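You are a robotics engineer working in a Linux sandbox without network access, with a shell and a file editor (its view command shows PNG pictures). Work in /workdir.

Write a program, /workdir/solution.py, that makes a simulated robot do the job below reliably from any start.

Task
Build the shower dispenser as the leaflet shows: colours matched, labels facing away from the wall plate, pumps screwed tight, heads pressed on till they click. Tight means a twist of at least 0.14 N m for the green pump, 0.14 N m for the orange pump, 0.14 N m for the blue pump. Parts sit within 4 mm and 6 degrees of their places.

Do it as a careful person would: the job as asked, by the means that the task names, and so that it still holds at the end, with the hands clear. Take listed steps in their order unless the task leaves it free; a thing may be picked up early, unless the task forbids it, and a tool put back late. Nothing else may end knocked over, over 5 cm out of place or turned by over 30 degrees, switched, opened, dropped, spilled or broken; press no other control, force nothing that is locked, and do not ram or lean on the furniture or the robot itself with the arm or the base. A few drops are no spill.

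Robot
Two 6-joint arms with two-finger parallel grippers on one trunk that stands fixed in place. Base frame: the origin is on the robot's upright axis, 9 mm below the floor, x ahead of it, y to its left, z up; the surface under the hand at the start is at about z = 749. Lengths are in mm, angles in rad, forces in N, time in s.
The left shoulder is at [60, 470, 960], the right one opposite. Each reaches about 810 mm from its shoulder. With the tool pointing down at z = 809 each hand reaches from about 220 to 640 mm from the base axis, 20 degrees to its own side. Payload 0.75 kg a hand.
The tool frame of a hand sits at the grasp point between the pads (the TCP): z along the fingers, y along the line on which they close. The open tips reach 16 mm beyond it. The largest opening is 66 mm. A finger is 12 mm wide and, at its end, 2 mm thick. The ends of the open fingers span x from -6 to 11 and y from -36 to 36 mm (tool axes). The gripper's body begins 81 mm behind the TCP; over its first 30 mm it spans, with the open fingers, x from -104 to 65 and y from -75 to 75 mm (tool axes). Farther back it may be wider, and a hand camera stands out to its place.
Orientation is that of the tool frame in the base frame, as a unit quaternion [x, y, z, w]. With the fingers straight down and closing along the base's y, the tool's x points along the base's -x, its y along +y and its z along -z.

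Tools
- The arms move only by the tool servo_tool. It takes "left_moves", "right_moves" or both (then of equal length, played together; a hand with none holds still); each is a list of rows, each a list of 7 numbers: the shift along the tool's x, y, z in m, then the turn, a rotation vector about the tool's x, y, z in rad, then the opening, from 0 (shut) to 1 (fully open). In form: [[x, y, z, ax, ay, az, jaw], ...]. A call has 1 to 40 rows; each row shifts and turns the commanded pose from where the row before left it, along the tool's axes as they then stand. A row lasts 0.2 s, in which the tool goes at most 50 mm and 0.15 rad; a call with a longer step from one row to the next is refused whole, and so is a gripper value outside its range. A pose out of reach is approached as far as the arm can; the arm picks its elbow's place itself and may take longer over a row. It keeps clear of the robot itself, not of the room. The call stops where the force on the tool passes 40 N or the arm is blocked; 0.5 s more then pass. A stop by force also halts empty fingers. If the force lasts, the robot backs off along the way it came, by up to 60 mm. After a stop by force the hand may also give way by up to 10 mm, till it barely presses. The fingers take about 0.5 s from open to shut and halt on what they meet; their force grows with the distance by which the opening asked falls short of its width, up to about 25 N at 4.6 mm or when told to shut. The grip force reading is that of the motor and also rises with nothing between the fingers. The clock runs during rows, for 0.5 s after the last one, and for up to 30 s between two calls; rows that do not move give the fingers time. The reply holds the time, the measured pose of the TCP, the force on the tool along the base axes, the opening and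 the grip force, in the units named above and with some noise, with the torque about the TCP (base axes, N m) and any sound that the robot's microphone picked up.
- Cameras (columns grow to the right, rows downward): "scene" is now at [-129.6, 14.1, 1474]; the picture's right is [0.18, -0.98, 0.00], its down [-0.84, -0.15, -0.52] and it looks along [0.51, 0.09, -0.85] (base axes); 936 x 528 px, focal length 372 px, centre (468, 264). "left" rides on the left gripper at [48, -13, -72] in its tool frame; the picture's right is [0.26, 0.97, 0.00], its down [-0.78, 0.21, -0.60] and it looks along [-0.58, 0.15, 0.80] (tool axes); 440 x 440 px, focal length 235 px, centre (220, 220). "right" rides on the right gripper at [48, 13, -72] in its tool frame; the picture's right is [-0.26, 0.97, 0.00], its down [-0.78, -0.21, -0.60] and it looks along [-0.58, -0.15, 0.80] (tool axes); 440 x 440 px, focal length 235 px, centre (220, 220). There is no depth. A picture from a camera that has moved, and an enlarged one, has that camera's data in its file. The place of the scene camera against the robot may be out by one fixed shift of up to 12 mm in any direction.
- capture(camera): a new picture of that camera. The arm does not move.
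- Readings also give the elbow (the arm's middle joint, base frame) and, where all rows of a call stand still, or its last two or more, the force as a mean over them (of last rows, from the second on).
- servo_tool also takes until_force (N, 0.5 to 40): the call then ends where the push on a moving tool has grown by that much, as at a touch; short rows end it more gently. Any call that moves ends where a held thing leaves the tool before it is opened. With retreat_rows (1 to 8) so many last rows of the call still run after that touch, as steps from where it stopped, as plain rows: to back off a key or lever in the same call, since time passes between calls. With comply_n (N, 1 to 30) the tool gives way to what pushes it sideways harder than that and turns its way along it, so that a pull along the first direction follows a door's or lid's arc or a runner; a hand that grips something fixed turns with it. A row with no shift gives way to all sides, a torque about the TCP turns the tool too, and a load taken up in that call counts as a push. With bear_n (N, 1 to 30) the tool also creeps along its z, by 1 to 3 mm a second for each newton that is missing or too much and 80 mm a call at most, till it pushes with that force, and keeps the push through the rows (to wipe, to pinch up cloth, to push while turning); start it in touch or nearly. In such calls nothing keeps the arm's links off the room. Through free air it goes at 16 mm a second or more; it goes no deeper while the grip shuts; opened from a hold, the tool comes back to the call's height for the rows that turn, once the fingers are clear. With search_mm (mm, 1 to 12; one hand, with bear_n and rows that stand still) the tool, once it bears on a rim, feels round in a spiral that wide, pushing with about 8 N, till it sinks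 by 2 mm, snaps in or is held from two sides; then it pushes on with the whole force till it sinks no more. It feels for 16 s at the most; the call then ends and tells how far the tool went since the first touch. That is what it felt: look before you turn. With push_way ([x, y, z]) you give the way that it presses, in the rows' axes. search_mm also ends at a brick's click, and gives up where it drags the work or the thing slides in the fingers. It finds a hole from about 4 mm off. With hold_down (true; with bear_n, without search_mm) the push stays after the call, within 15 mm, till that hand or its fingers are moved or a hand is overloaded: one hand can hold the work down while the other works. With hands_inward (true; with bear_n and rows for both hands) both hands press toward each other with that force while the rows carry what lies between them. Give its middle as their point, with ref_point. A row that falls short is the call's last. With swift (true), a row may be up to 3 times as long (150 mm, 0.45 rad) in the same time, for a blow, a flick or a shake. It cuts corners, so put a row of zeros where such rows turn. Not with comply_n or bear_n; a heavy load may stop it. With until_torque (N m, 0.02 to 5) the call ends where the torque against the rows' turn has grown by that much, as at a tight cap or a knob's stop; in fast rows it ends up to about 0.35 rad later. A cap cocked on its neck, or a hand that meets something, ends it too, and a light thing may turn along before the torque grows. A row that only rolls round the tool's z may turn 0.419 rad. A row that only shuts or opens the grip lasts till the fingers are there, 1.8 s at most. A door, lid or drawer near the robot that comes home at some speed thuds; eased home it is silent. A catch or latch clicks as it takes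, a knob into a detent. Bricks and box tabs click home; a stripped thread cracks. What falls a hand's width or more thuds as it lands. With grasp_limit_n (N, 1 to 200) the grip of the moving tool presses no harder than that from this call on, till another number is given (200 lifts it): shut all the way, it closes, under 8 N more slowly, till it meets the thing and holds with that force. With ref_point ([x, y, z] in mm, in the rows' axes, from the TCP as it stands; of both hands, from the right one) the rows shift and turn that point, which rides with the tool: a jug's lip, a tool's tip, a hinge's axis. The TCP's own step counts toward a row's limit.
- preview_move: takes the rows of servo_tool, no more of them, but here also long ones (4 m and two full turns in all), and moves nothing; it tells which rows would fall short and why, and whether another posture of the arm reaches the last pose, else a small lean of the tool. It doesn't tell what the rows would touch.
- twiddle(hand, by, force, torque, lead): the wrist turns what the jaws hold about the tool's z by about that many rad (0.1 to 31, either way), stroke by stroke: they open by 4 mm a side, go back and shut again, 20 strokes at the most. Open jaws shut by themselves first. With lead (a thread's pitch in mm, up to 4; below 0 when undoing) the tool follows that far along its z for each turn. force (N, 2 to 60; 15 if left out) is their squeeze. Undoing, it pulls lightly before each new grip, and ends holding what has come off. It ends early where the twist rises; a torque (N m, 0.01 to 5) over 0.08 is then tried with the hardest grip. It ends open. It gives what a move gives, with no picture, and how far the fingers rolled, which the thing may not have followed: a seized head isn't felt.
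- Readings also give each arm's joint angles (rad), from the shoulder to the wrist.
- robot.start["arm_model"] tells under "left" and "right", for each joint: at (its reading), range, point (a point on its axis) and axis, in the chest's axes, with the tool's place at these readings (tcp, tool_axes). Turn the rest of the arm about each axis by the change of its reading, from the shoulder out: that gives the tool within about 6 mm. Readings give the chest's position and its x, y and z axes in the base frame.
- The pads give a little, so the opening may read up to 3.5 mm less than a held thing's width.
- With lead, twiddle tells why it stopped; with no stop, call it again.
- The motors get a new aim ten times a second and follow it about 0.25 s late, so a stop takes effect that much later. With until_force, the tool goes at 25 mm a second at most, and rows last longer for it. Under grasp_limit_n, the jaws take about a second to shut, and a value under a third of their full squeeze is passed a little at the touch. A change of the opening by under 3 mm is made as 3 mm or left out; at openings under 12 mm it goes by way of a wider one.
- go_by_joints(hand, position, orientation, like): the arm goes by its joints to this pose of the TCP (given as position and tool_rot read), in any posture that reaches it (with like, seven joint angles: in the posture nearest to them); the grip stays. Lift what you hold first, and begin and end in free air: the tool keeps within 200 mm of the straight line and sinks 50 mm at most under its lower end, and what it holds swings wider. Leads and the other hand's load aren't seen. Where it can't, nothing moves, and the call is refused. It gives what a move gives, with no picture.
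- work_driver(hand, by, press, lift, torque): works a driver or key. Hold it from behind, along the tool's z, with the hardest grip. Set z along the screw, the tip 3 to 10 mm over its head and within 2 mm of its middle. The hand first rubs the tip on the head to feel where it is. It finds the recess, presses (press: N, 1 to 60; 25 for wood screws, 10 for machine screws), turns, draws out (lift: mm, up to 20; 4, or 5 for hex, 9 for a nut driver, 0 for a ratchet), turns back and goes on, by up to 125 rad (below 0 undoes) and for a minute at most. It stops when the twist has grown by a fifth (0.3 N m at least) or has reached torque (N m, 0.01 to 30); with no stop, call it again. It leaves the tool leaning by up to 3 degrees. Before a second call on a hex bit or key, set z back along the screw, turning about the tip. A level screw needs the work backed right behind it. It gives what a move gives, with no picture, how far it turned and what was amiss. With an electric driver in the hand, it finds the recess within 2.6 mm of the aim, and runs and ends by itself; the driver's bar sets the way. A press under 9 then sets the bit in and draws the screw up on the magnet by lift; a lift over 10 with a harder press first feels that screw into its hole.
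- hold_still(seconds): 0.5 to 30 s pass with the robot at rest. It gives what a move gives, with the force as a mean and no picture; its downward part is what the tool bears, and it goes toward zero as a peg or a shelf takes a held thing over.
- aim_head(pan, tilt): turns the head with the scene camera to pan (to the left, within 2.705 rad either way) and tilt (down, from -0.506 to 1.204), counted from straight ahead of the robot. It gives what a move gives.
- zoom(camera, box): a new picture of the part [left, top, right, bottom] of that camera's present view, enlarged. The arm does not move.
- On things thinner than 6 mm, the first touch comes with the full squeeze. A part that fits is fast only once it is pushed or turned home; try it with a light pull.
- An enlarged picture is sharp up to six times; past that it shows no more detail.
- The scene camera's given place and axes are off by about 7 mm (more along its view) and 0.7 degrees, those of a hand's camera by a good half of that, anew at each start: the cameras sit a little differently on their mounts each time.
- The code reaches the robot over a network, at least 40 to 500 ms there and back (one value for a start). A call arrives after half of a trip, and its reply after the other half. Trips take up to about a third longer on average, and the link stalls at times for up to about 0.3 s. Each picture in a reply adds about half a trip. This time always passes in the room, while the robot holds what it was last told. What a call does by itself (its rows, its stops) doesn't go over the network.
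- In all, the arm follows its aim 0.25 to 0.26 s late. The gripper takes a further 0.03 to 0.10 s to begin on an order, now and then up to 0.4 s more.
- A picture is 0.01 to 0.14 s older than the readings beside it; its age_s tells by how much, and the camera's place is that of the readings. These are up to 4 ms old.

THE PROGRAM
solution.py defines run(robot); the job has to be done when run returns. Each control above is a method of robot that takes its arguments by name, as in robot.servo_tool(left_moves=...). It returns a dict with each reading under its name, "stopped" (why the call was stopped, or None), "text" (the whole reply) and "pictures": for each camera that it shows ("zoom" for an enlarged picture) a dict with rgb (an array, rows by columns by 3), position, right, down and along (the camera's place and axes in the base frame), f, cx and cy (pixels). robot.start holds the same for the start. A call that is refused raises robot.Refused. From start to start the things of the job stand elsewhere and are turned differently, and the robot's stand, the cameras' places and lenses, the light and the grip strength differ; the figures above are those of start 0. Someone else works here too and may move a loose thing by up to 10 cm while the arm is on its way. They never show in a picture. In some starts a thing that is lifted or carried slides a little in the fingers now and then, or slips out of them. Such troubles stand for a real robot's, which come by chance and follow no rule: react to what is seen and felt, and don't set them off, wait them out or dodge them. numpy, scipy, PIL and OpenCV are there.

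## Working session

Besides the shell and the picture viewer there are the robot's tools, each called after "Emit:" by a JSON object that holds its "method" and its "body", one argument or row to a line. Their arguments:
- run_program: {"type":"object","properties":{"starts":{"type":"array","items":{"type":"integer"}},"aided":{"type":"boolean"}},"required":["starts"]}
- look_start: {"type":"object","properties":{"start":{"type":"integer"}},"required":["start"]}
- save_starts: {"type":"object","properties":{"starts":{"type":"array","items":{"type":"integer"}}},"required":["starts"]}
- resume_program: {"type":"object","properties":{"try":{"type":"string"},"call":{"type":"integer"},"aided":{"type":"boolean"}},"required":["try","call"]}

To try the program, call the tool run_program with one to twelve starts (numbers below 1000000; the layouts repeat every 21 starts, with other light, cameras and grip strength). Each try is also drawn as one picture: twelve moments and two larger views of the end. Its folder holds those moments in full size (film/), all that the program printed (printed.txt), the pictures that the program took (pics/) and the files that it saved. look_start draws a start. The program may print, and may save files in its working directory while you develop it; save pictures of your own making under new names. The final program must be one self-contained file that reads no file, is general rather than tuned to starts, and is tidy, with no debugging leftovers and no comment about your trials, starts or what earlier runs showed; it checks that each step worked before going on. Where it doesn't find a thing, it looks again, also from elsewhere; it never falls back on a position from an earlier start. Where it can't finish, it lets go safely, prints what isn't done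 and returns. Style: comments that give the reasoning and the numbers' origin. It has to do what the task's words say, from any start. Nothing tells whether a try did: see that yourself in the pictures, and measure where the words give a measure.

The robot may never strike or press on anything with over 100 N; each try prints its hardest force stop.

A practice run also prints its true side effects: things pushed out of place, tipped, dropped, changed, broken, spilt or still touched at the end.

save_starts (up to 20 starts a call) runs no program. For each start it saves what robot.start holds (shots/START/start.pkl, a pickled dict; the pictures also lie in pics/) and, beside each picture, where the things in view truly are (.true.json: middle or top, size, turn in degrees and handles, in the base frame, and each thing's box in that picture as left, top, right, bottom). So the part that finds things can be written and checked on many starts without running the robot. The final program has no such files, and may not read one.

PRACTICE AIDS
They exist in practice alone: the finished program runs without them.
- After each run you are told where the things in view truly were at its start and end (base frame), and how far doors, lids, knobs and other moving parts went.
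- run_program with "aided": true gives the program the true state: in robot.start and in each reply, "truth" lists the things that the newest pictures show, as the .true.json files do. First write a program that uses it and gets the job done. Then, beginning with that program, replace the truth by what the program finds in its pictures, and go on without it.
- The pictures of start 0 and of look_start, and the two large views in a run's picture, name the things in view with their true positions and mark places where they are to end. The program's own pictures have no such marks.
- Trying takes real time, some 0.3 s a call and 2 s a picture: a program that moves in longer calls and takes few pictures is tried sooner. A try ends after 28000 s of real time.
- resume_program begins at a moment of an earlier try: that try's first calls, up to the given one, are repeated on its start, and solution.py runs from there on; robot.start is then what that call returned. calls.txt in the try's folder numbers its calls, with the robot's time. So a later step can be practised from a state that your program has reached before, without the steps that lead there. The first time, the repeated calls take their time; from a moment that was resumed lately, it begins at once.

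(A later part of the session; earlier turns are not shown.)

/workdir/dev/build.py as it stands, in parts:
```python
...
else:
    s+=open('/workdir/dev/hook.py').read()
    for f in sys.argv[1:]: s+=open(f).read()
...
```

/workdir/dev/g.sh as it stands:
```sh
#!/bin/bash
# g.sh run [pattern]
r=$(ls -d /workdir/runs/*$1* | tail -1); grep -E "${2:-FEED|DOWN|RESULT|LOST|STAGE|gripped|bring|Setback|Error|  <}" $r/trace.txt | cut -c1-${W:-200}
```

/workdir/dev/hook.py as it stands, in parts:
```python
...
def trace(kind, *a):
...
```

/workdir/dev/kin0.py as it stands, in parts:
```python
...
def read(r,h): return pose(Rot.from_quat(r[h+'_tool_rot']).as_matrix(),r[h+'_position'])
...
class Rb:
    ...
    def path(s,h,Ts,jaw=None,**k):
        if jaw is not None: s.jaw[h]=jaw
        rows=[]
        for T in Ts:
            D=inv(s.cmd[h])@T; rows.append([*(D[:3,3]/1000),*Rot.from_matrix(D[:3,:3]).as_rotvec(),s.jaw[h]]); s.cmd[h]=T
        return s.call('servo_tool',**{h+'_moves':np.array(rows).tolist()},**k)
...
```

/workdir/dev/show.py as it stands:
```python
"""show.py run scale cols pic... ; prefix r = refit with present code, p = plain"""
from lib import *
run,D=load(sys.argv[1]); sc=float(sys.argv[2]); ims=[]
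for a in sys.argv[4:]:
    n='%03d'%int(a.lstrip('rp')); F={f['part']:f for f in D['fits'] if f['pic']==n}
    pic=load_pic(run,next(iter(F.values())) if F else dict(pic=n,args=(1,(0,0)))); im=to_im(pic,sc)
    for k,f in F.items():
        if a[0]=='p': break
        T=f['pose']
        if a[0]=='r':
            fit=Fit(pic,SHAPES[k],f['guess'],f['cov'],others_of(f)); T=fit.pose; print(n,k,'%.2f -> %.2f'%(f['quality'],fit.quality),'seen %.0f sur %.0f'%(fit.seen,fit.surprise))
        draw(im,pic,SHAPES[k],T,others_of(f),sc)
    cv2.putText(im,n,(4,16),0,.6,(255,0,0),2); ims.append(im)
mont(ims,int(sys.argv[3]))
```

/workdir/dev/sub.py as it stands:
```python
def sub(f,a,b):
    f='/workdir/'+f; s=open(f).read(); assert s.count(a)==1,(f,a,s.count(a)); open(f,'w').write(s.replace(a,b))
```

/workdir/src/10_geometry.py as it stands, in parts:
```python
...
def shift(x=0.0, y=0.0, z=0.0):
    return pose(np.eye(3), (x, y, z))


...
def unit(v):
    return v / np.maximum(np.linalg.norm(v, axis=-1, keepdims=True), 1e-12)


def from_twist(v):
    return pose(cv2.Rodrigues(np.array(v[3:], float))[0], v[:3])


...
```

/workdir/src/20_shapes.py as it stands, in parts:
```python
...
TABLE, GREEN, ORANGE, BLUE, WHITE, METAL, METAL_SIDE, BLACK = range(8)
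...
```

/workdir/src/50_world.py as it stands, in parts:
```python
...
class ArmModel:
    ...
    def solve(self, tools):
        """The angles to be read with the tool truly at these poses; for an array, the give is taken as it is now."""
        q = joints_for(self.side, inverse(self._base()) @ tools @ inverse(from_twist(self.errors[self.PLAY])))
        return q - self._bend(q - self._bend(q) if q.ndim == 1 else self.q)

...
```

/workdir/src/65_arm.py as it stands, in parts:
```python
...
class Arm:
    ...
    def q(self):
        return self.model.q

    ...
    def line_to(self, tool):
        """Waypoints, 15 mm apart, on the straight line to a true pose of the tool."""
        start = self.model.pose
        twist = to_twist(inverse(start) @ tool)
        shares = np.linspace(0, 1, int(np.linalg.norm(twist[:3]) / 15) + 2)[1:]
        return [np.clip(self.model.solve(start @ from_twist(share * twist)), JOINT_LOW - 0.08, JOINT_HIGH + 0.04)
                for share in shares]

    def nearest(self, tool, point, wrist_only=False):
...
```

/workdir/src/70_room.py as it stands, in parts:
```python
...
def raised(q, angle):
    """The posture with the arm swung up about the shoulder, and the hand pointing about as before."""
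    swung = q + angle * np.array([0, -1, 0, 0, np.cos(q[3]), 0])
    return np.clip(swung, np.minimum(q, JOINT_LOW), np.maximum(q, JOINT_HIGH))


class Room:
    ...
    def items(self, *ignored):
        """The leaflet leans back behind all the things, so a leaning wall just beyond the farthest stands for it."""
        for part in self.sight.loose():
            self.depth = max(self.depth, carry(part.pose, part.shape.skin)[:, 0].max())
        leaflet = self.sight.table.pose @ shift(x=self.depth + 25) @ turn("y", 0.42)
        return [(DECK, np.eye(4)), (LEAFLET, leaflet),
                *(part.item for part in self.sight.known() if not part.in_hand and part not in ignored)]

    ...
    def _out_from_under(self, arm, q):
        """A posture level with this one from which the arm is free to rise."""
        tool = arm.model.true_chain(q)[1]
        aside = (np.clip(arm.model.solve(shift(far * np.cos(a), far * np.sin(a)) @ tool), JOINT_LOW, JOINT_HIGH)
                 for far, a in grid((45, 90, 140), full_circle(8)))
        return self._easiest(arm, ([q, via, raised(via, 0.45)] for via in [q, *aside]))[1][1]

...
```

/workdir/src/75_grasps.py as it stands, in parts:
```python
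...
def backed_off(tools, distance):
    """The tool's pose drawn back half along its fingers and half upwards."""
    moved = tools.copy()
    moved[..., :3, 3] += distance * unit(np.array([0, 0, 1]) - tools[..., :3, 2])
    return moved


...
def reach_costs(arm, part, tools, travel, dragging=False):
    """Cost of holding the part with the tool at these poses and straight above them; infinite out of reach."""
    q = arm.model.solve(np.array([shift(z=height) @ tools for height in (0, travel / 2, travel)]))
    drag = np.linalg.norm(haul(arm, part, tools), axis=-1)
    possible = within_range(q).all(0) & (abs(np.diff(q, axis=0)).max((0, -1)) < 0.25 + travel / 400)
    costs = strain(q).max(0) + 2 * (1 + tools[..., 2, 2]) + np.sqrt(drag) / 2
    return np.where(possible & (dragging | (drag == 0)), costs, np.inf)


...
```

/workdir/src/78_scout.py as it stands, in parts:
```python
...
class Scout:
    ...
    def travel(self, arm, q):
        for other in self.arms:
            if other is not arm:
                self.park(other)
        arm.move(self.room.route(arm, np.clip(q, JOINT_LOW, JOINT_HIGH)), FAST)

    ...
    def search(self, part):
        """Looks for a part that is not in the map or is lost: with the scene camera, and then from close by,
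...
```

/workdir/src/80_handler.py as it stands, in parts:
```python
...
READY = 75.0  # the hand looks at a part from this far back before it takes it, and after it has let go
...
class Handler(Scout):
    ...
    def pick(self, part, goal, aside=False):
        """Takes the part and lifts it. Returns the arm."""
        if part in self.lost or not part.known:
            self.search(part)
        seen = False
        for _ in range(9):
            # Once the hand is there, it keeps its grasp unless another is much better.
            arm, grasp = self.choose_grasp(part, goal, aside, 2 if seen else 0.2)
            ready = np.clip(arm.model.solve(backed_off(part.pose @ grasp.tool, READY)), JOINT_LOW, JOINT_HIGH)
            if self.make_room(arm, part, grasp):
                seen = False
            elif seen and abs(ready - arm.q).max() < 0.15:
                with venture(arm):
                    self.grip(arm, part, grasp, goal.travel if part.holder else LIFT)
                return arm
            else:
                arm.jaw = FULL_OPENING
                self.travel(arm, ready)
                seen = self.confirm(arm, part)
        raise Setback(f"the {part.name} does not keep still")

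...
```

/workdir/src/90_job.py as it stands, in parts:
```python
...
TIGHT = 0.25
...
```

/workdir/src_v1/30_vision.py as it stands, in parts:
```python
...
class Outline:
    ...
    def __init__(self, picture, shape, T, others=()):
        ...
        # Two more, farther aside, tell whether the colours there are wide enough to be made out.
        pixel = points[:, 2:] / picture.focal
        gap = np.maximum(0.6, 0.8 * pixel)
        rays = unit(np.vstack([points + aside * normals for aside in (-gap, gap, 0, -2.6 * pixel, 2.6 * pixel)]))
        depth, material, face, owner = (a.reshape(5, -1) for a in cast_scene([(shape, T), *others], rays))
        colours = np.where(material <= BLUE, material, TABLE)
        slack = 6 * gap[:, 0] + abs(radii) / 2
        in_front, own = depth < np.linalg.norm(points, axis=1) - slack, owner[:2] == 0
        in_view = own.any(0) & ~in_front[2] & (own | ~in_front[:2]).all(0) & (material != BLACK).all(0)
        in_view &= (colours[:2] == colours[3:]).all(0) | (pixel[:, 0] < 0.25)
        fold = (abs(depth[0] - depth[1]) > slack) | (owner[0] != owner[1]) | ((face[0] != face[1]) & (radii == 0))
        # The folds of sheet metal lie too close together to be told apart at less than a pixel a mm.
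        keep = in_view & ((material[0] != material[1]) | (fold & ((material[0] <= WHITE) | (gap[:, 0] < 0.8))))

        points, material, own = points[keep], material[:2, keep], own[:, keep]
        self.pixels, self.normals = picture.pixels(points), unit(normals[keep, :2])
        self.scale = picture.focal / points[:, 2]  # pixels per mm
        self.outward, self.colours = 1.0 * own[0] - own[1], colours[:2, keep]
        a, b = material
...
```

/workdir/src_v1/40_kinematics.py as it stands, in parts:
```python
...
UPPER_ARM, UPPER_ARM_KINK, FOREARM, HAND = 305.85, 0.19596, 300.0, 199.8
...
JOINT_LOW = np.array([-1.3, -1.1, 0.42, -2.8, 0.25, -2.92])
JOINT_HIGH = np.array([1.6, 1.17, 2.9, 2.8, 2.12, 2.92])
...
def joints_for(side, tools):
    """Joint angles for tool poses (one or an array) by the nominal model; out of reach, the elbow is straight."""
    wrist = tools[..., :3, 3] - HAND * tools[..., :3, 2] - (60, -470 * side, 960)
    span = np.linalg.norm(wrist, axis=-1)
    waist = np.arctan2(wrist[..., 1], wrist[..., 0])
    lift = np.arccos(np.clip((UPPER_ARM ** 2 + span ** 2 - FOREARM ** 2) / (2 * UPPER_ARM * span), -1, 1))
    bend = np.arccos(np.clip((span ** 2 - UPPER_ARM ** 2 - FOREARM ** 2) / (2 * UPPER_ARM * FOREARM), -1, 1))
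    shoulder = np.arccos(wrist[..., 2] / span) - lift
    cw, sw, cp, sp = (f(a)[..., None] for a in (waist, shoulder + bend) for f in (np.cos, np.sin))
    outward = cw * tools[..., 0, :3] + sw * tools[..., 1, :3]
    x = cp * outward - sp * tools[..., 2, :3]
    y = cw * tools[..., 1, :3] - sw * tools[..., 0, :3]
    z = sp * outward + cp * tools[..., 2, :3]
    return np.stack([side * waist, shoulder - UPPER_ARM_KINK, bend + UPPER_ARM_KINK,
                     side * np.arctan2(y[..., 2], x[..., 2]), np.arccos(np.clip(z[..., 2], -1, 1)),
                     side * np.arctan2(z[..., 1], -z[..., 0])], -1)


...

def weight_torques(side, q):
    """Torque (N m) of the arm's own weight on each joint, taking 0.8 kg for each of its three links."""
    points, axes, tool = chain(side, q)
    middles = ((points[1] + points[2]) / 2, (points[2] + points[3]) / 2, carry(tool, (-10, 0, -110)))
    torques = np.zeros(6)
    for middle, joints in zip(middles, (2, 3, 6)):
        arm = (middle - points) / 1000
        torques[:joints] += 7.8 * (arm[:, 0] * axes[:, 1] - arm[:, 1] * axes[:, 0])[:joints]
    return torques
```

View /workdir/runs/034_start0/film.png

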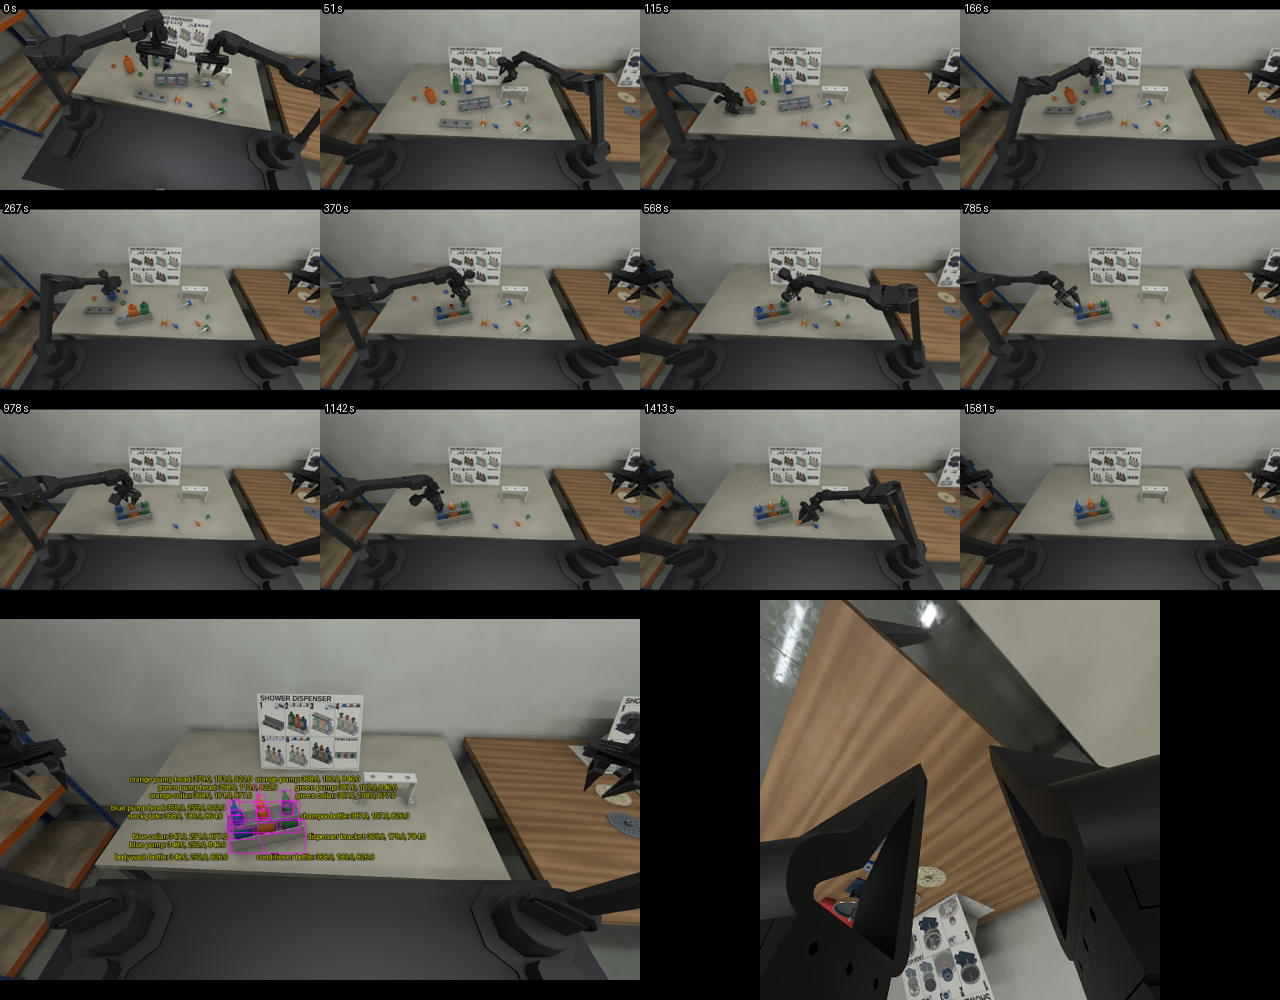

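```bash
cd /workdir; cp -r src src_v2; W=130 dev/g.sh 034_start0 "FEED|RESULT|LOST|SETBACK|ASIDE|SITE|SEARCH|TIGHT|TWIST|SCREW|SPOUT|LABEL|relay|heard"; tail -1 runs/034_start0/trace.txt
```

```text
 33    83   SITE 7.024435872054117 [360. 180.] 105.0
 33    83   ASIDE plate
 43    99  bring plate relay [430.  440.  743.7] -90
 63   140   look l br:0.76 bhe:0.00 bhe:0.00 LOST ['bhe'] in hand [ 0.9 -0.   0.3 -1.2 -1.3  0.4]
 93   188   FEED green bottle [ 0.8 -0.9 -5.4] 0.4 depth 5.3
 97   196   RESULT green bottle [-0.6  0.  -0.4  0.6 -0.3 -0.1]
 99   200   LABEL 0.0 0.0
115   225   FEED orange bottle [ 0.5  1.5 -7.9] 0.2 depth 7.9
119   231   RESULT orange bottle [-0.7 -1.2 -0.8  0.3 -0.5  0.3]
121   234   LABEL 0.2 0.0
133   253  bring blue bottle relay [550.  385.  743.8] 60
157   295   FEED blue bottle [ 0.5 -1.1 -7.4] 1.5 depth 7.1
161   302   RESULT blue bottle [ 1.  -0.9 -0.6  0.3  0.1 -0.4]
163   304   LABEL 0.0 0.0
182   336   FEED plate [ 0.6  0.3 -4.2] 3.1 depth 0.2
188   343   FEED plate [-1.   0.1 -5.7] 0.5 depth 5.1
192   350   RESULT plate [-0.4 -0.3  2.  -0.1  0.3 -0.2]
210   378   FEED green collar [ 2.1 -0.4 -6.3] 1.2 depth 6.0
214   384   RESULT green collar [-0.8 -0.9 -0.6  0.1  0.9 -0. ]
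234   415   FEED orange collar [ 0.2  0.7 -5.9] 1.3 depth 5.6
238   421   RESULT orange collar [-0.4  0.3 -0.4 -0.3  1.2  0. ]
258   451   FEED blue collar [ 1.9 -1.9  0.5] 0.7 depth -0.6
267   462   FEED blue collar [ 0.3 -1.  -7.6] 0.3 depth 7.5
271   468   RESULT blue collar [-0.5  0.  -0.6 -0.2  1.8  0. ]
291   505   FEED green pump [ 0.5 -1.4 -7. ] 1.3 depth 6.7
298   515   FEED green pump [ 1.1  1.2 -4.8] 1.1 depth 4.6
304   523   FEED green pump [0.5 2.4 0.9] 0.7 depth -1.0
309   529   FEED green pump [2.6 3.4 1.7] 1.6 depth -2.0
314   536   FEED green pump [0.9 2.  1.5] 0.7 depth -1.7
321   544   FEED green pump [1.6 2.3 1.2] 1.3 depth -1.4
327   552   FEED green pump [1.3 0.9 0.7] 0.9 depth -0.9
334   562   FEED green pump [ 0.2  1.3 -4.7] 1.9 depth 4.3
338   568   RESULT green pump [-1.6 -1.   0.8  0.1 -0.2  0. ]
353   605   look l bbo:0.69 br:0.53 pl:0.53 opu:0.28 opu:0.29 oco:0.56 bco:0.81 obo:0.32 obo:0.21 LOST ['opu'] in hand [ 1.5 -0.1 
354   608 SETBACK the orange pump has slipped ['fit_pump', 'fit', 'feed', 'check_grip']
355   609  bring orange pump relay [430.  440.  762.7] -75
381   655   FEED orange pump [ 1.6  0.8 -3.9] 1.1 depth 3.6
389   666   FEED orange pump [ 1.6  0.1 -4.9] 1.0 depth 4.7
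396   676   FEED orange pump [ 1.   0.9 -6. ] 0.6 depth 5.8
400   682   RESULT orange pump [ 0.1 -1.4  0.7 -0.3  0.4 -0. ]
411   708  bring blue pump relay [ 390.  -110.   762.9] 120
439   772   FEED blue pump [ 1.5 -0.8 -4.1] 1.8 depth 3.8
444   779   FEED blue pump [-0.8  1.  -7.2] 1.9 depth 6.8
452   790   FEED blue pump [ 2.4 -1.   0.6] 4.1 depth -1.4
457   796   FEED blue pump [ 1.6 -2.5  0.8] 0.8 depth -0.9
463   805   FEED blue pump [ 0.  -0.8 -4.5] 2.9 depth 3.9
467   811   RESULT blue pump [-0.4 -0.3  0.5  0.3 -0.6 -0. ]
478   840   SCREW green pump [ -1.3  -0.8 135. ] None 0.00
488   871   SCREW green pump [ -1.3  -0.9 132.6] None 0.00
498   903   SCREW green pump [ -1.2  -1.  129.7] None 0.00
510   931   TWIST 0.04 -0.02 -0.0
513   935   TWIST 0.17 0.12 0.1
516   939   TWIST 0.3 0.33 0.3
520   943   SCREW green pump [ -1.2  -0.9 128.5] stopped in row 14 (l 0.31
523   950   look l br:0.70 pl:0.76 gpu:0.20 gpu:0.16 bpu:0.73 gco:0.17 gco:0.19 oco:0.76 bco:0.79 opu:0.81 LOST ['gpu', 'gco']
534   978   look l obo:0.15 obo:0.11 br:0.54 pl:0.74 gpu:0.63 gco:0.26 gco:0.30 oco:0.64 opu:0.75 LOST ['obo', 'gco']
534   978   SCREW orange pump [  0.1  -0.4 135. ] None 0.00
545  1015   look l obo:0.07 obo:0.06 br:0.53 pl:0.73 gpu:0.66 gco:0.24 gco:0.25 oco:0.65 opu:0.77 LOST ['obo', 'gco']
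545  1015   SCREW orange pump [ -0.   -0.4 132.2] None 0.00
555  1047   SCREW orange pump [ -0.1  -0.4 129.9] None 0.00
567  1077   TWIST 0.1 0.04 0.01
570  1081   TWIST 0.06 -0.01 -0.07
573  1085   TWIST 0.24 0.21 0.16
576  1088   TWIST 0.29 0.24 0.29
580  1093   look l br:0.28 br:0.27 pl:0.78 gpu:0.71 bpu:0.77 gco:0.77 oco:0.79 bco:0.79 opu:0.79 LOST ['br']
580  1093   SCREW orange pump [ -0.1  -0.3 129.3] stopped in row 14 (l 0.27
583  1100   look l br:0.60 pl:0.79 opu:0.42 opu:0.40 oco:0.27 oco:0.27 bco:0.73 bpu:0.81 LOST ['oco']
593  1128   SCREW blue pump [  0.2   0.2 136.1] None 0.00
605  1165   look l obo:0.06 obo:0.11 br:0.53 pl:0.77 opu:0.57 oco:0.36 oco:0.37 bco:0.63 bpu:0.76 LOST ['obo']
605  1165   SCREW blue pump [  0.2   0.  133.5] None 0.00
616  1198   SCREW blue pump [  0.2  -0.1 130.6] None 0.00
626  1223   TWIST 0.13 0.07 0.08
629  1227   TWIST 0.16 0.13 0.13
632  1231   TWIST 0.21 0.23 0.25
635  1235   TWIST 0.29 0.27 0.28
639  1239   SCREW blue pump [  0.3   0.  130.3] stopped in row 12 (l 0.28
651  1261  bring green head relay [390.  -55.  744.6] -150
677  1312   look l pl:0.84 opu:0.74 gco:0.27 gco:0.25 oco:0.72 bhe:0.77 gpu:0.64 gpu:0.64 LOST ['gco'] in hand [-1.2  0.1  0.5 -0.
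681  1317   FEED green head [ 0.6 -0.6 -3.6] 0.6 depth 3.6
685  1323   look l pl:0.85 gpu:0.53 opu:0.75 gco:0.14 gco:0.17 oco:0.67 bco:0.79 bhe:0.72 ghe:0.71 LOST ['gco']
685  1323   RESULT green head [-0.5  0.3 -0.2 -0.4 -0.   0.3]
688  1330   look l br:0.15 br:0.14 pl:0.84 gpu:0.72 opu:0.58 gco:0.81 oco:0.79 ghe:0.85 LOST ['br']
688  1330   SPOUT green head -0.7 [-0.  -0.3 35.4]
699  1347    < servo_tool None ['heard: snap']
704  1352   look l br:0.18 br:0.19 pl:0.84 gpu:0.69 opu:0.52 gco:0.80 oco:0.81 ghe:0.83 LOST ['br']
704  1352   SPOUT green head -0.4 [ 0.1  0.  29.7]
719  1397 SETBACK the right arm was stopped: stopped in row 6 (right hand): the force on the tool passed its limit at 40 N (the re
720  1398  bring orange head relay [310.    0.  745.1] 180
754  1468   FEED orange head [ 0.8 -0.2 -3.8] 0.5 depth 3.8
758  1474   RESULT orange head [-0.3 -0.2 -0.  -0.1  0.4 -0.8]
761  1481   look l br:0.17 br:0.22 pl:0.81 opu:0.71 bpu:0.69 gco:0.58 oco:0.78 bco:0.79 ohe:0.82 LOST ['br']
761  1481   SPOUT orange head -0.6 [-0.   0.1 35.3]
772  1498    < servo_tool None ['heard: snap', 'stops so far: 1, the hardest at 40 N']
777  1503   look l br:0.14 br:0.15 pl:0.81 opu:0.72 bpu:0.66 gco:0.57 oco:0.80 bco:0.77 ohe:0.82 LOST ['br']
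777  1503   SPOUT orange head -0.4 [-0.1  0.2 29.8]
797  1536   FEED blue head [ 1.9 -0.7 -1.3] 1.7 depth 1.3
804  1544   FEED blue head [ 0.8 -0.5 -4.3] 0.6 depth 4.3
808  1550   RESULT blue head [-1.2  0.7  0.5 -0.4 -0.8  0.3]
811  1553   SPOUT blue head -0.3 [ 0.5 -0.  35.3]
822  1571    < servo_tool None ['heard: snap', 'stops so far: 1, the hardest at 40 N']
827  1575   look l br:0.14 br:0.19 pl:0.85 bpu:0.70 oco:0.56 bco:0.81 bhe:0.83 LOST ['br']
827  1575   SPOUT blue head -0.4 [ 0.2 -0.2 30. ]
828  1581 STAGE take the right hand away cpu 101
```

```bash
cd /workdir && awk '$1>=704 && $1<=722' runs/034_start0/trace.txt | cut -c1-190; W=110 dev/g.sh 034_start9 "FEED|SETBACK|ASIDE|SITE|SEARCH|TIGHT|TWIST|stopped in row .. .. 0|SPOUT|LABEL|relay|PRESS.*" | grep -v "PRESS [47] \|PRESS 1[03] "; cd dev; python3 show.py 034_start0 1.5 3 353 685 688
```

```text
704  1352   look l br:0.18 br:0.19 pl:0.84 gpu:0.69 opu:0.52 gco:0.80 oco:0.81 ghe:0.83 LOST ['br']
704  1352   SPOUT green head -0.4 [ 0.1  0.  29.7]
704  1352 STAGE press the green head on cpu 89
704  1352  plan orange head right w 22 at [ 315.6 -262.   762. ] tilt 40 q [0.4 0.4 2.5 2.1 0.6 0.2] cost 1.8
705  1359     mv l   [ 302.  642. 1057.] miss [ 1.6  0.4 -3.3] [  2   6   5   0 -10  -7] F [10  6  4] op 50.4
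706  1364     mv r   [ 309. -281.  835.] miss [ 0.1  0.5 -2.1] [  5   8   1  24  -5 -25] F [ 3 -1  3] op 66.0
707  1364   look r bhe:0.81 ohe:0.78
707  1364  plan orange head right w 22 at [ 315.7 -262.1  762.1] tilt 40 q [0.4 0.4 2.5 2.1 0.6 0.2] cost 1.4
708  1368     mv r   [ 313. -269.  797.] miss [-1.3 -1.2  0. ] [ -2  -5   1 -20  -5  20] F [-5 -2  6] op 35.0
709  1370     mv r   [ 317. -265.  790.] miss [0.5 0.9 0.3] [ 0  1 -3 -4  2  8] F [-6 -2  5] op 35.0
710  1370   look r ohe:0.72
711  1372     mv r   [ 318. -260.  776.] miss [-0.5  0.5  1. ] [  5  -5   5  15  -1 -12] F [-4 -3  6] op 35.0
712  1374     mv r T [ 320. -258.  766.] miss [ 0.4  0.1 -1.2] [  1   6   0  17   4 -20] F [-5 -3  8] op 35.0
713  1376  gripped orange head 20.7 of 22 force 25.0
714  1378     mv r   [ 319. -257.  801.] miss [ 1.   0.6 -0.8] [  1   6  -1  20   3 -22] F [ 7  3 -9] op 20.7
715  1378   look r ohe:0.68 bhe:0.81 in hand [-1.  -0.2  1.2  0.1  0.1 -0.1]
715  1378  bring orange head GOAL [368.1 172.2 914.2] 104
717  1393     mv r   [350. 144. 891.] miss [-0.3  2.3 12.2] [  3 -18   2  -6  -5   3] F [-1 -5  9] op 20.5
718  1395    < servo_tool stopped in row 6 (right hand): the force on the tool passed its limit at 40 N (the readings are from after the stop); the commanded pose is now the measured one ['s
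718  1395     mv r   [361. 159. 906.] miss [  0.2  -8.5 -40.8] [ -8  48   7  19  30 -13] F [-5 -9 -2] op 20.5
719  1397    < servo_tool None ['stops so far: 1, the hardest at 40 N']
719  1397     mv r   [352. 147. 909.] miss [ 2.5  2.3 18.4] [  0 -15 -22  -6   6  -3] F [ -9 -23  -2] op 20.5
719  1397 SETBACK the right arm was stopped: stopped in row 6 (right hand): the force on the tool passed its limit at 40 N (the readings are from after the stop); the commanded pose is now t
719  1397 STAGE setback cpu 90
720  1398    < servo_tool None ['stops so far: 1, the hardest at 40 N']
720  1398  bring orange head relay [310.    0.  745.1] 180
721  1408    < servo_tool None ['stops so far: 1, the hardest at 40 N']
722  1413    < servo_tool None ['stops so far: 1, the hardest at 40 N']
722  1413     mv r   [313.  -2. 813.] miss [-1.4  2.6  0.7] [ 4  3 -5  7  1 -4] F [2 3 5] op 20.5
 33    72   SITE 7.70790644980332 [ 360. -160.] 75.0
 33    72   ASIDE orange pump
 44    95  bring orange pump relay [ 550. -165.  755.] 105
 88   152  bring green bottle relay [470.   55.  737.3] -90
113   196   FEED green bottle [ 0.2 -0.3 -6.7] 0.1 depth 6.7
119   204   LABEL 0.0 0.0
138   236   FEED orange bottle [ 1.  -1.2  1.5] 1.0 depth -1.7
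144   242   FEED orange bottle [ 0.8 -1.5 -2.7] 0.3 depth 2.7
150   250   LABEL 0.12 0.0
160   267  bring blue bottle relay [390.  330.  738.3] -30
187   300   FEED blue bottle [ 1.5 -0.1 -3.2] 0.8 depth 3.0
193   309   LABEL 0.0 0.0
214   341   FEED plate [ 1.7 -0.8 -5.8] 0.6 depth 5.0
237   369   FEED green collar [-0.8  0.5 -5.8] 0.7 depth 5.6
262   405   FEED orange collar [-0.1 -2.2  0. ] 0.5 depth -0.1
268   410   FEED orange collar [ 0.6 -0.3  0.4] 1.0 depth -0.6
277   419   FEED orange collar [ 0.3 -2.2 -0.1] 0.3 depth 0.0
286   427   FEED orange collar [ 0.2 -0.5  0.3] 0.9 depth -0.5
295   435   FEED orange collar [-0.5  0.8 -6. ] 1.4 depth 5.7
319   465   FEED blue collar [ 0.1  0.9 -9.1] 0.9 depth 8.9
342   507   FEED green pump [-0.2 -0.2 -4.8] 1.0 depth 4.6
347   512   FEED green pump [ 0.   0.1 -6.9] 0.3 depth 6.8
352   516   FEED green pump [-0.7  0.4 -5.4] 0.4 depth 5.4
373   548   FEED orange pump [-0.2 -1.5 -6.2] 1.3 depth 5.9
378   554   FEED orange pump [-0.2 -0.6 -8.7] 0.3 depth 8.6
385   560   FEED orange pump [ 2.2  1.5 -0.3] 0.4 depth 0.2
390   565   FEED orange pump [-0.5  0.5 -6.4] 0.8 depth 6.2
410   598   FEED blue pump [-0.5 -0.8 -6.3] 0.2 depth 6.2
418   606   FEED blue pump [-1.2  1.5 -6.5] 0.2 depth 6.4
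423   611   FEED blue pump [ 1.9  0.6 -0.2] 1.1 depth -0.1
429   616   FEED blue pump [ 0.   1.5 -6.2] 0.3 depth 6.1
479   733   TWIST 0.01 0.02 0.01
482   736   TWIST 0.33 0.29 0.24
486   740   SCREW green pump [ -0.1   0.1 128.5] stopped in row 14 (r 0.29
528   852   TWIST 0.09 0.05 0.03
531   856   TWIST 0.2 0.19 0.22
534   858   TWIST 0.27 0.28 0.24
538   862   SCREW orange pump [  0.6  -0.4 128.4] stopped in row 12 (r 0.27
585   973   TWIST 0.14 0.08 0.06
588   976   TWIST 0.24 0.19 0.16
591   979   TWIST 0.21 0.19 0.2
594   982   TWIST 0.21 0.23 0.22
597   985   TWIST 0.26 0.27 0.25
601   988   SCREW blue pump [  1.   -0.2 128.9] stopped in row 12 (r 0.26
620  1015   FEED green head [ 2.1  1.  -3.7] 1.3 depth 3.7
627  1025   SPOUT green head 3.1 [-0.   0.2 35.1]
636  1035   SPOUT green head 1.0 [-0.1  0.1 35. ]
646  1047   PRESS 16 [ 0.9 -0.8 -0.7] [2.1, 4.3, 19.6]
647  1048   PRESS 19 [ 0.8 -0.8 -1.5] [0.5, 1.6, 19.8]
648  1049   PRESS 22 [ 1.  -1.4 -3.4] [0.8, 3.8, 23.3]
649  1050   PRESS 25 [ 0.6 -1.9 -5.7] [-3.4, 0.1, 25.5]
654  1054   SPOUT green head 1.5 [-0.1  0.1 30. ]
672  1080   FEED orange head [ 2.2  0.9 -0.7] 0.7 depth 0.7
681  1088   FEED orange head [ 1.9  1.3 -3.8] 0.7 depth 3.8
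688  1095   SPOUT orange head 0.5 [-0.  -0.3 35.1]
697  1106   PRESS 16 [ 0.3 -0.8 -1.4] [4.6, 5.8, 19.9]
698  1107   PRESS 19 [-0.1 -1.5 -5.4] [4.0, 5.0, 19.0]
703  1111   SPOUT orange head 0.0 [-0.3 -0.3 30.1]
720  1135   FEED blue head [ 0.6 -0.  -5.7] 0.2 depth 5.7
727  1142   SPOUT blue head 0.0 [-0.1  0.2 35. ]
736  1153   PRESS 16 [ 0.1 -0.7 -1.7] [6.5, 9.8, 19.7]
737  1154   PRESS 19 [-0.1 -1.  -5.4] [0.1, 3.9, 18.9]
742  1158   SPOUT blue head 0.5 [-0.1  0.2 30. ]
```

View /workdir/pics/m.png

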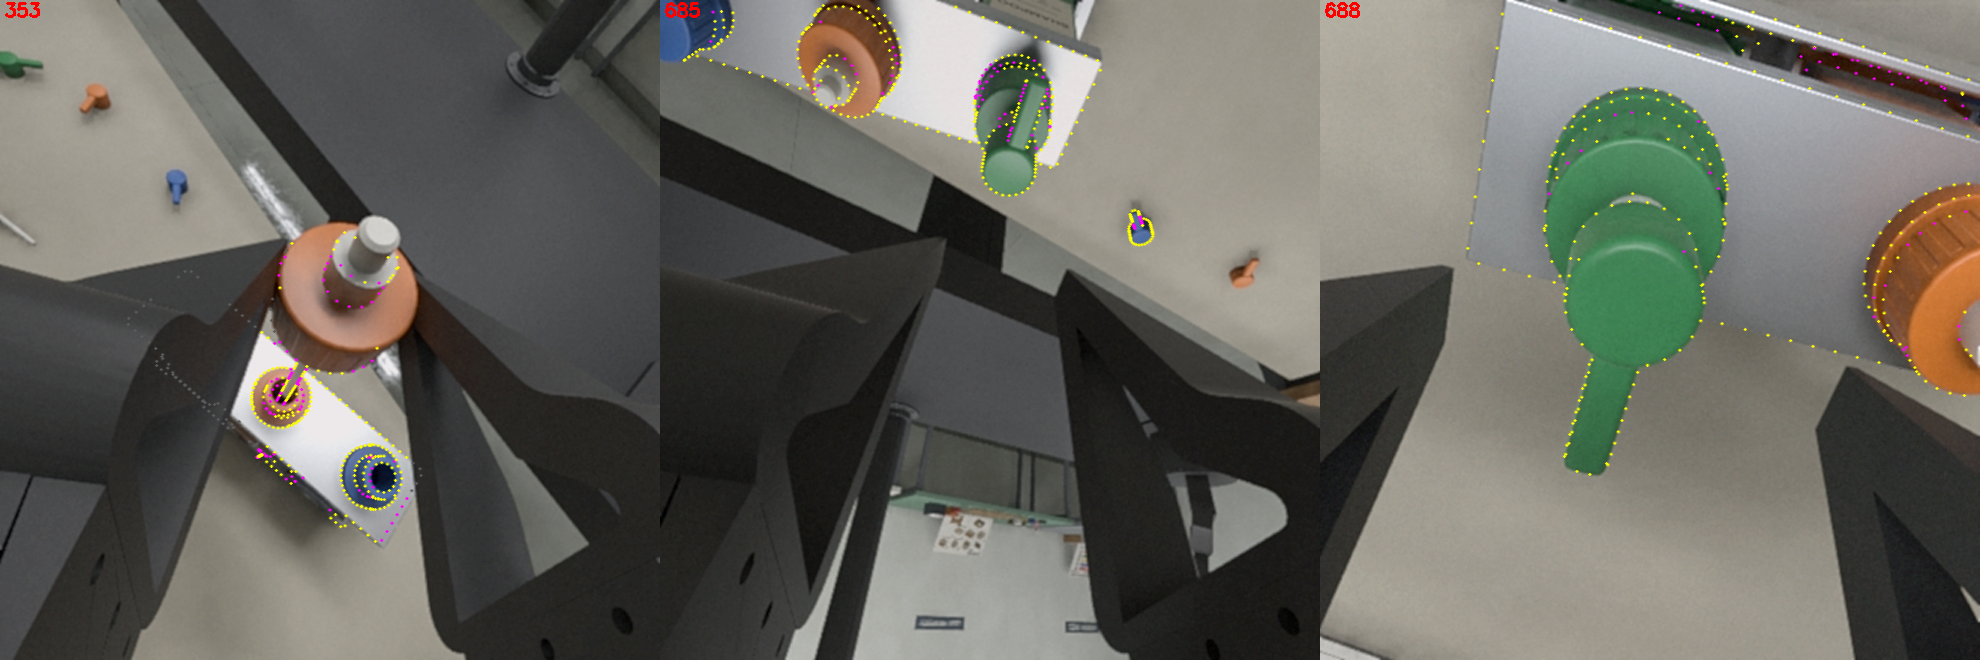

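```bash
cd /workdir && python3 - <<'EOF'
import sys; sys.path.insert(0,'/workdir/dev')
from sub import sub
sub('src/30_vision.py','''        in_view = own.any(0) & ~in_front[2] & (own | ~in_front[:2]).all(0) & (material != BLACK).all(0)
''','''        in_view = own.any(0) & ~in_front[2] & (own | ~in_front[:2]).all(0)
        in_view &= (material != BLACK).all(0) | colours.any(0)
''')
sub('src/40_kinematics.py','''out of reach, the elbow is straight."""''','''out of reach, the arm points at them."""''')
sub('src/40_kinematics.py','''    span = np.linalg.norm(wrist, axis=-1)
''','''    span = np.minimum(np.linalg.norm(wrist, axis=-1), UPPER_ARM + FOREARM - 2)
''')
sub('src/40_kinematics.py','np.arccos(wrist[..., 2] / span) - lift','np.arccos(unit(wrist)[..., 2]) - lift')
sub('src/40_kinematics.py','''def weight_torques(''','''def limited(q):
    """The nearest angles that the joints can take, using up the ranges' margins."""
    return np.clip(q, JOINT_LOW - 0.08, JOINT_HIGH + 0.04)


def weight_torques(''')
sub('src/65_arm.py','''        return [np.clip(self.model.solve(start @ from_twist(share * twist)), JOINT_LOW - 0.08, JOINT_HIGH + 0.04)
                for share in shares]
''','''        return [limited(self.model.solve(start @ from_twist(share * twist))) for share in shares]
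''')
sub('src/78_scout.py','np.clip(q, JOINT_LOW, JOINT_HIGH)','limited(q)')
sub('src/80_handler.py','np.clip(arm.model.solve(backed_off(part.pose @ grasp.tool, READY)), JOINT_LOW, JOINT_HIGH)','limited(arm.model.solve(backed_off(part.pose @ grasp.tool, READY)))')
sub('src/70_room.py','np.clip(arm.model.solve(shift(far * np.cos(a), far * np.sin(a)) @ tool), JOINT_LOW, JOINT_HIGH)','limited(arm.model.solve(shift(far * np.cos(a), far * np.sin(a)) @ tool))')
sub('src/70_room.py','''    swung = q + angle * np.array([0, -1, 0, 0, np.cos(q[3]), 0])
    return np.clip(swung, np.minimum(q, JOINT_LOW), np.maximum(q, JOINT_HIGH))
''','''    return limited(q + angle * np.array([0, -1, 0, 0, np.cos(q[3]), 0]))
''')
sub('src/75_grasps.py','for height in (0, travel / 2, travel)]','for height in np.linspace(0, travel + 10, 3)]')
EOF
cat > dev/s.py <<'EOF'
"""s.py runprefix : short summary of each run"""
import sys,glob,re,collections
for run in sorted(glob.glob('/workdir/runs/%s*'%sys.argv[1])):
    L=open(run+'/trace.txt').read().split('\n'); hops=collections.Counter(); out=[]; rel=0
    for l in L:
        w=l.split()
        if 'FEED' in l: hops[''.join(x[:2] for x in l.split('FEED')[1].split('[')[0].split())]+=1
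        elif ' relay ' in l: rel+=1
        elif re.search('SETBACK|Error|TIGHT|thud|crack',l): out.append('\n  '+w[0]+' '+re.sub(r'stopped in row.*?: |\(the readings.*?one|<|servo_tool|None|, .stops so far.*?N.','',' '.join(w[2:])).replace("'",'')[:170]+'\n  ')
        elif re.search('ASIDE|SEARCH|SITE',l): out.append(w[0]+' '+' '.join(w[2:])[:48]+'; ')
    print(run[14:],'relays',rel,'hops',{k:v for k,v in hops.items() if v>(5 if 'pu' in k else 2)},L[-2][:10],L[-2][-8:]); print(re.sub(r'\n\s*\n','\n','  '+''.join(out)).strip('\n').rstrip())
EOF
python3 dev/build.py; python3 dev/s.py 034
```

```text
2485 lines
034_start0 relays 6 hops {'grpu': 8} 828  1581   cpu 101
  33 SITE 7.024435872054117 [360. 180.] 105.0; 33 ASIDE plate; 
  354 SETBACK the orange pump has slipped [fit_pump, fit, feed, check_grip]
  719 SETBACK the right arm was stopped: the force on the tool passed its limit at 40 N  [fit_head, fit, feed, move]
034_start9 relays 3 hops {'orco': 5} 743  1164  y cpu 92
  33 SITE 7.70790644980332 [ 360. -160.] 75.0; 33 ASIDE orange pump;
```

Emit:
{"method": "run_program", "body": {
  "starts": [1,2,3,4],
  "aided": true
}}

```text
start 1: the program ran to its end; ended at 87 s after 34 calls; force stops 0; side effects: none; picture: runs/035_start1/film.png
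truly, at the start (base frame, mm): dispenser bracket middle [586.0, -101.0, 776.0], turned 116.0 degrees; shampoo bottle middle [566.0, 360.0, 813.0], turned -20.0 degrees; green collar middle [632.0, 240.0, 745.0], turned -168.0 degrees; conditioner bottle middle [548.0, 80.0, 813.0], turned 163.0 degrees; orange collar middle [399.0, 301.0, 745.0], turned -175.0 degrees; body wash bottle middle [451.0, 124.0, 813.0], turned -92.0 degrees; blue collar middle [309.0, 330.0, 745.0], turned 23.0 degrees; neck plate middle [304.0, 81.0, 749.0], turned -86.0 degrees; green pump middle [375.0, -308.0, 752.0], turned 152.0 degrees; green pump head middle [465.0, -212.0, 750.0], turned -39.0 degrees; orange pump middle [365.0, -185.0, 753.0], turned -89.0 degrees; orange pump head middle [455.0, -275.0, 750.0], turned 73.0 degrees; blue pump middle [330.0, -366.0, 752.0], turned 133.0 degrees; blue pump head middle [406.0, -26.0, 750.0], turned 151.0 degrees; dispenser leaflet middle [789.0, -147.0, 873.0], turned -88.0 degrees
truly, at the end (base frame, mm): dispenser bracket middle [586.0, -101.0, 776.0], turned 116.0 degrees; shampoo bottle middle [566.0, 360.0, 813.0], turned -20.0 degrees; green collar middle [632.0, 240.0, 745.0], turned -168.0 degrees; conditioner bottle middle [548.0, 80.0, 813.0], turned 163.0 degrees; orange collar middle [399.0, 301.0, 745.0], turned -175.0 degrees; body wash bottle middle [451.0, 124.0, 813.0], turned -92.0 degrees; blue collar middle [309.0, 330.0, 745.0], turned 23.0 degrees; neck plate middle [304.0, 81.0, 749.0], turned -86.0 degrees; green pump middle [375.0, -308.0, 752.0], turned 152.0 degrees; green pump head middle [465.0, -212.0, 750.0], turned -39.0 degrees; orange pump middle [365.0, -185.0, 753.0], turned -89.0 degrees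; orange pump head middle [455.0, -275.0, 750.0], turned 73.0 degrees; blue pump middle [330.0, -366.0, 752.0], turned 133.0 degrees; blue pump head middle [406.0, -26.0, 750.0], turned 151.0 degrees
Trying to stand the bracket within reach: there is no place to take the bracket to
Trying to stand the bracket within reach: there is no place to take the bracket to
Trying to stand the bracket within reach: there is no place to take the bracket to
Trying to stand the bracket within reach: there is no place to take the bracket to
Trying to stand the bracket within reach: there is no place to take the bracket to
Trying to stand the bracket within reach: there is no place to take the bracket to
Trying to stand the bracket within reach: there is no place to take the bracket to
Not done: stand the bracket within reach, put the green bottle in, put the orange bottle in, put the blue bottle in, put the neck plate on, put the green collar on, put the orange collar on, put the blue collar on, put the green pump in, put the orange pump in, put the blue pump in, screw the green pump tight, screw the orange pump tight, screw the blue pump tight, press the green head on, press the orange head on, press the blue head on

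start 2: the program ran to its end; ended at 98 s after 34 calls; force stops 0; side effects: none; picture: runs/035_start2/film.png
truly, at the start (base frame, mm): dispenser bracket middle [583.0, 32.0, 773.0], turned -101.0 degrees; shampoo bottle middle [419.0, 307.0, 811.0], turned -10.0 degrees; green collar middle [247.0, 452.0, 743.0], turned 160.0 degrees; conditioner bottle middle [541.0, 396.0, 811.0], turned 35.0 degrees; orange collar middle [322.0, 119.0, 743.0], turned 164.0 degrees; body wash bottle middle [585.0, 225.0, 811.0], turned 30.0 degrees; blue collar middle [481.0, 104.0, 743.0], turned -23.0 degrees; neck plate middle [449.0, -84.0, 746.0], turned -108.0 degrees; green pump middle [395.0, -123.0, 758.0], turned 79.0 degrees; green pump head middle [424.0, 230.0, 747.0], turned 155.0 degrees; orange pump middle [398.0, -247.0, 750.0], turned 16.0 degrees; orange pump head middle [604.0, -178.0, 747.0], turned -12.0 degrees; blue pump middle [592.0, -312.0, 750.0], turned 97.0 degrees; blue pump head middle [402.0, -356.0, 747.0], turned 12.0 degrees
truly, at the end (base frame, mm): dispenser bracket middle [583.0, 32.0, 773.0], turned -101.0 degrees; shampoo bottle middle [419.0, 307.0, 811.0], turned -10.0 degrees; green collar middle [247.0, 452.0, 743.0], turned 160.0 degrees; conditioner bottle middle [541.0, 396.0, 811.0], turned 35.0 degrees; orange collar middle [322.0, 119.0, 743.0], turned 164.0 degrees; body wash bottle middle [585.0, 225.0, 811.0], turned 30.0 degrees; blue collar middle [481.0, 104.0, 743.0], turned -23.0 degrees; neck plate middle [449.0, -84.0, 746.0], turned -108.0 degrees; green pump middle [395.0, -123.0, 758.0], turned 79.0 degrees; green pump head middle [424.0, 230.0, 747.0], turned 155.0 degrees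; orange pump middle [398.0, -247.0, 750.0], turned 16.0 degrees; orange pump head middle [604.0, -178.0, 747.0], turned -12.0 degrees; blue pump middle [592.0, -312.0, 750.0], turned 97.0 degrees; blue pump head middle [402.0, -356.0, 747.0], turned 12.0 degrees
Trying to stand the bracket within reach: there is no place to take the bracket to
Trying to stand the bracket within reach: there is no place to take the bracket to
Trying to stand the bracket within reach: there is no place to take the bracket to
Trying to stand the bracket within reach: there is no place to take the bracket to
Trying to stand the bracket within reach: there is no place to take the bracket to
Trying to stand the bracket within reach: there is no place to take the bracket to
Trying to stand the bracket within reach: there is no place to take the bracket to
Not done: stand the bracket within reach, put the green bottle in, put the orange bottle in, put the blue bottle in, put the neck plate on, put the green collar on, put the orange collar on, put the blue collar on, put the green pump in, put the orange pump in, put the blue pump in, screw the green pump tight, screw the orange pump tight, screw the blue pump tight, press the green head on, press the orange head on, press the blue head on

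start 3: the program ran to its end; ended at 1941 s after 1246 calls; force stops 0; side effects: none; picture: runs/035_start3/film.png
truly, at the start (base frame, mm): dispenser bracket middle [416.0, 90.0, 774.0], turned -82.0 degrees; shampoo bottle middle [302.0, 292.0, 811.0], turned -64.0 degrees; green collar middle [220.0, 137.0, 743.0], turned 170.0 degrees; conditioner bottle middle [327.0, 478.0, 811.0], turned 151.0 degrees; orange collar middle [211.0, 297.0, 743.0], turned -116.0 degrees; body wash bottle middle [562.0, 160.0, 811.0], turned 51.0 degrees; blue collar middle [489.0, 379.0, 743.0], turned 140.0 degrees; neck plate middle [298.0, -2.0, 747.0], turned -104.0 degrees; green pump middle [462.0, -454.0, 751.0], turned 178.0 degrees; green pump head middle [375.0, -193.0, 748.0], turned -145.0 degrees; orange pump middle [242.0, -93.0, 751.0], turned 77.0 degrees; orange pump head middle [627.0, -61.0, 748.0], turned 90.0 degrees; blue pump middle [290.0, -104.0, 759.0], turned -151.0 degrees; blue pump head middle [399.0, -306.0, 748.0], turned -169.0 degrees
truly, at the end (base frame, mm): dispenser bracket middle [380.0, 117.0, 774.0], turned 59.0 degrees; shampoo bottle middle [343.0, 52.0, 815.0], turned 59.0 degrees; green collar middle [343.0, 52.0, 866.0], turned -62.0 degrees; conditioner bottle middle [382.0, 115.0, 815.0], turned 59.0 degrees; orange collar middle [382.0, 115.0, 866.0], turned 178.0 degrees; body wash bottle middle [421.0, 180.0, 815.0], turned 59.0 degrees; blue collar middle [421.0, 180.0, 866.0], turned 115.0 degrees; neck plate middle [382.0, 116.0, 854.0], turned -121.0 degrees; green pump middle [343.0, 52.0, 836.0], turned -33.0 degrees; green pump head middle [353.0, 46.0, 912.0], turned 57.0 degrees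; orange pump middle [382.0, 115.0, 836.0], turned -94.0 degrees; orange pump head middle [392.0, 109.0, 912.0], turned 60.0 degrees; blue pump middle [421.0, 180.0, 836.0], turned 90.0 degrees; blue pump head middle [431.0, 174.0, 912.0], turned 60.0 degrees
Trying to press the green head on: the green head does not go in
Trying to press the green head on: the green head does not go in
Trying to press the green head on: the green head does not go in
Trying to press the green head on: the green head does not go in
Trying to press the green head on: the green head does not go in
The dispenser is built.

start 4: the program ran to its end; ended at 1149 s after 629 calls; force stops 0; side effects: none; picture: runs/035_start4/film.png
truly, at the start (base frame, mm): dispenser bracket middle [475.0, -60.0, 780.0], turned 1.0 degrees; shampoo bottle middle [317.0, 155.0, 818.0], turned -155.0 degrees; green collar middle [505.0, -179.0, 750.0], turned -7.0 degrees; conditioner bottle middle [406.0, 153.0, 818.0], turned 103.0 degrees; orange collar middle [566.0, 38.0, 750.0], turned -86.0 degrees; body wash bottle middle [372.0, 57.0, 818.0], turned -108.0 degrees; blue collar middle [493.0, 267.0, 750.0], turned 118.0 degrees; neck plate middle [367.0, -225.0, 753.0], turned -129.0 degrees; green pump middle [411.0, -592.0, 757.0], turned -169.0 degrees; green pump head middle [323.0, -520.0, 754.0], turned 158.0 degrees; orange pump middle [511.0, -194.0, 759.0], turned -27.0 degrees; orange pump head middle [566.0, -404.0, 754.0], turned 65.0 degrees; blue pump middle [320.0, -536.0, 766.0], turned -69.0 degrees; blue pump head middle [501.0, -245.0, 754.0], turned 112.0 degrees; dispenser leaflet middle [737.0, -159.0, 878.0], turned -88.0 degrees
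truly, at the end (base frame, mm): dispenser bracket middle [301.0, -126.0, 780.0], turned -96.0 degrees; shampoo bottle middle [308.0, -50.0, 822.0], turned -96.0 degrees; green collar middle [308.0, -50.0, 873.0], turned -57.0 degrees; conditioner bottle middle [300.0, -126.0, 822.0], turned -97.0 degrees; orange collar middle [300.0, -125.0, 873.0], turned -102.0 degrees; body wash bottle middle [292.0, -200.0, 822.0], turned -98.0 degrees; blue collar middle [292.0, -200.0, 873.0], turned -24.0 degrees; neck plate middle [300.0, -125.0, 860.0], turned -96.0 degrees; green pump middle [308.0, -50.0, 842.0], turned -17.0 degrees; green pump head middle [296.0, -49.0, 918.0], turned -95.0 degrees; orange pump middle [300.0, -126.0, 842.0], turned -34.0 degrees; orange pump head middle [566.0, -404.0, 754.0], turned 65.0 degrees; blue pump middle [292.0, -200.0, 842.0], turned -43.0 degrees; blue pump head middle [501.0, -245.0, 754.0], turned 112.0 degrees
Trying to put the orange pump in: the orange pump has slipped
Trying to press the orange head on: no grasp takes the orange head to its place
Trying to press the orange head on: no grasp takes the orange head to its place
Trying to press the orange head on: no grasp takes the orange head to its place
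Trying to press the orange head on: no grasp takes the orange head to its place
Trying to press the orange head on: no grasp takes the orange head to its place
Trying to press the orange head on: no grasp takes the orange head to its place
Trying to press the orange head on: no grasp takes the orange head to its place
Not done: press the orange head on, press the blue head on
```

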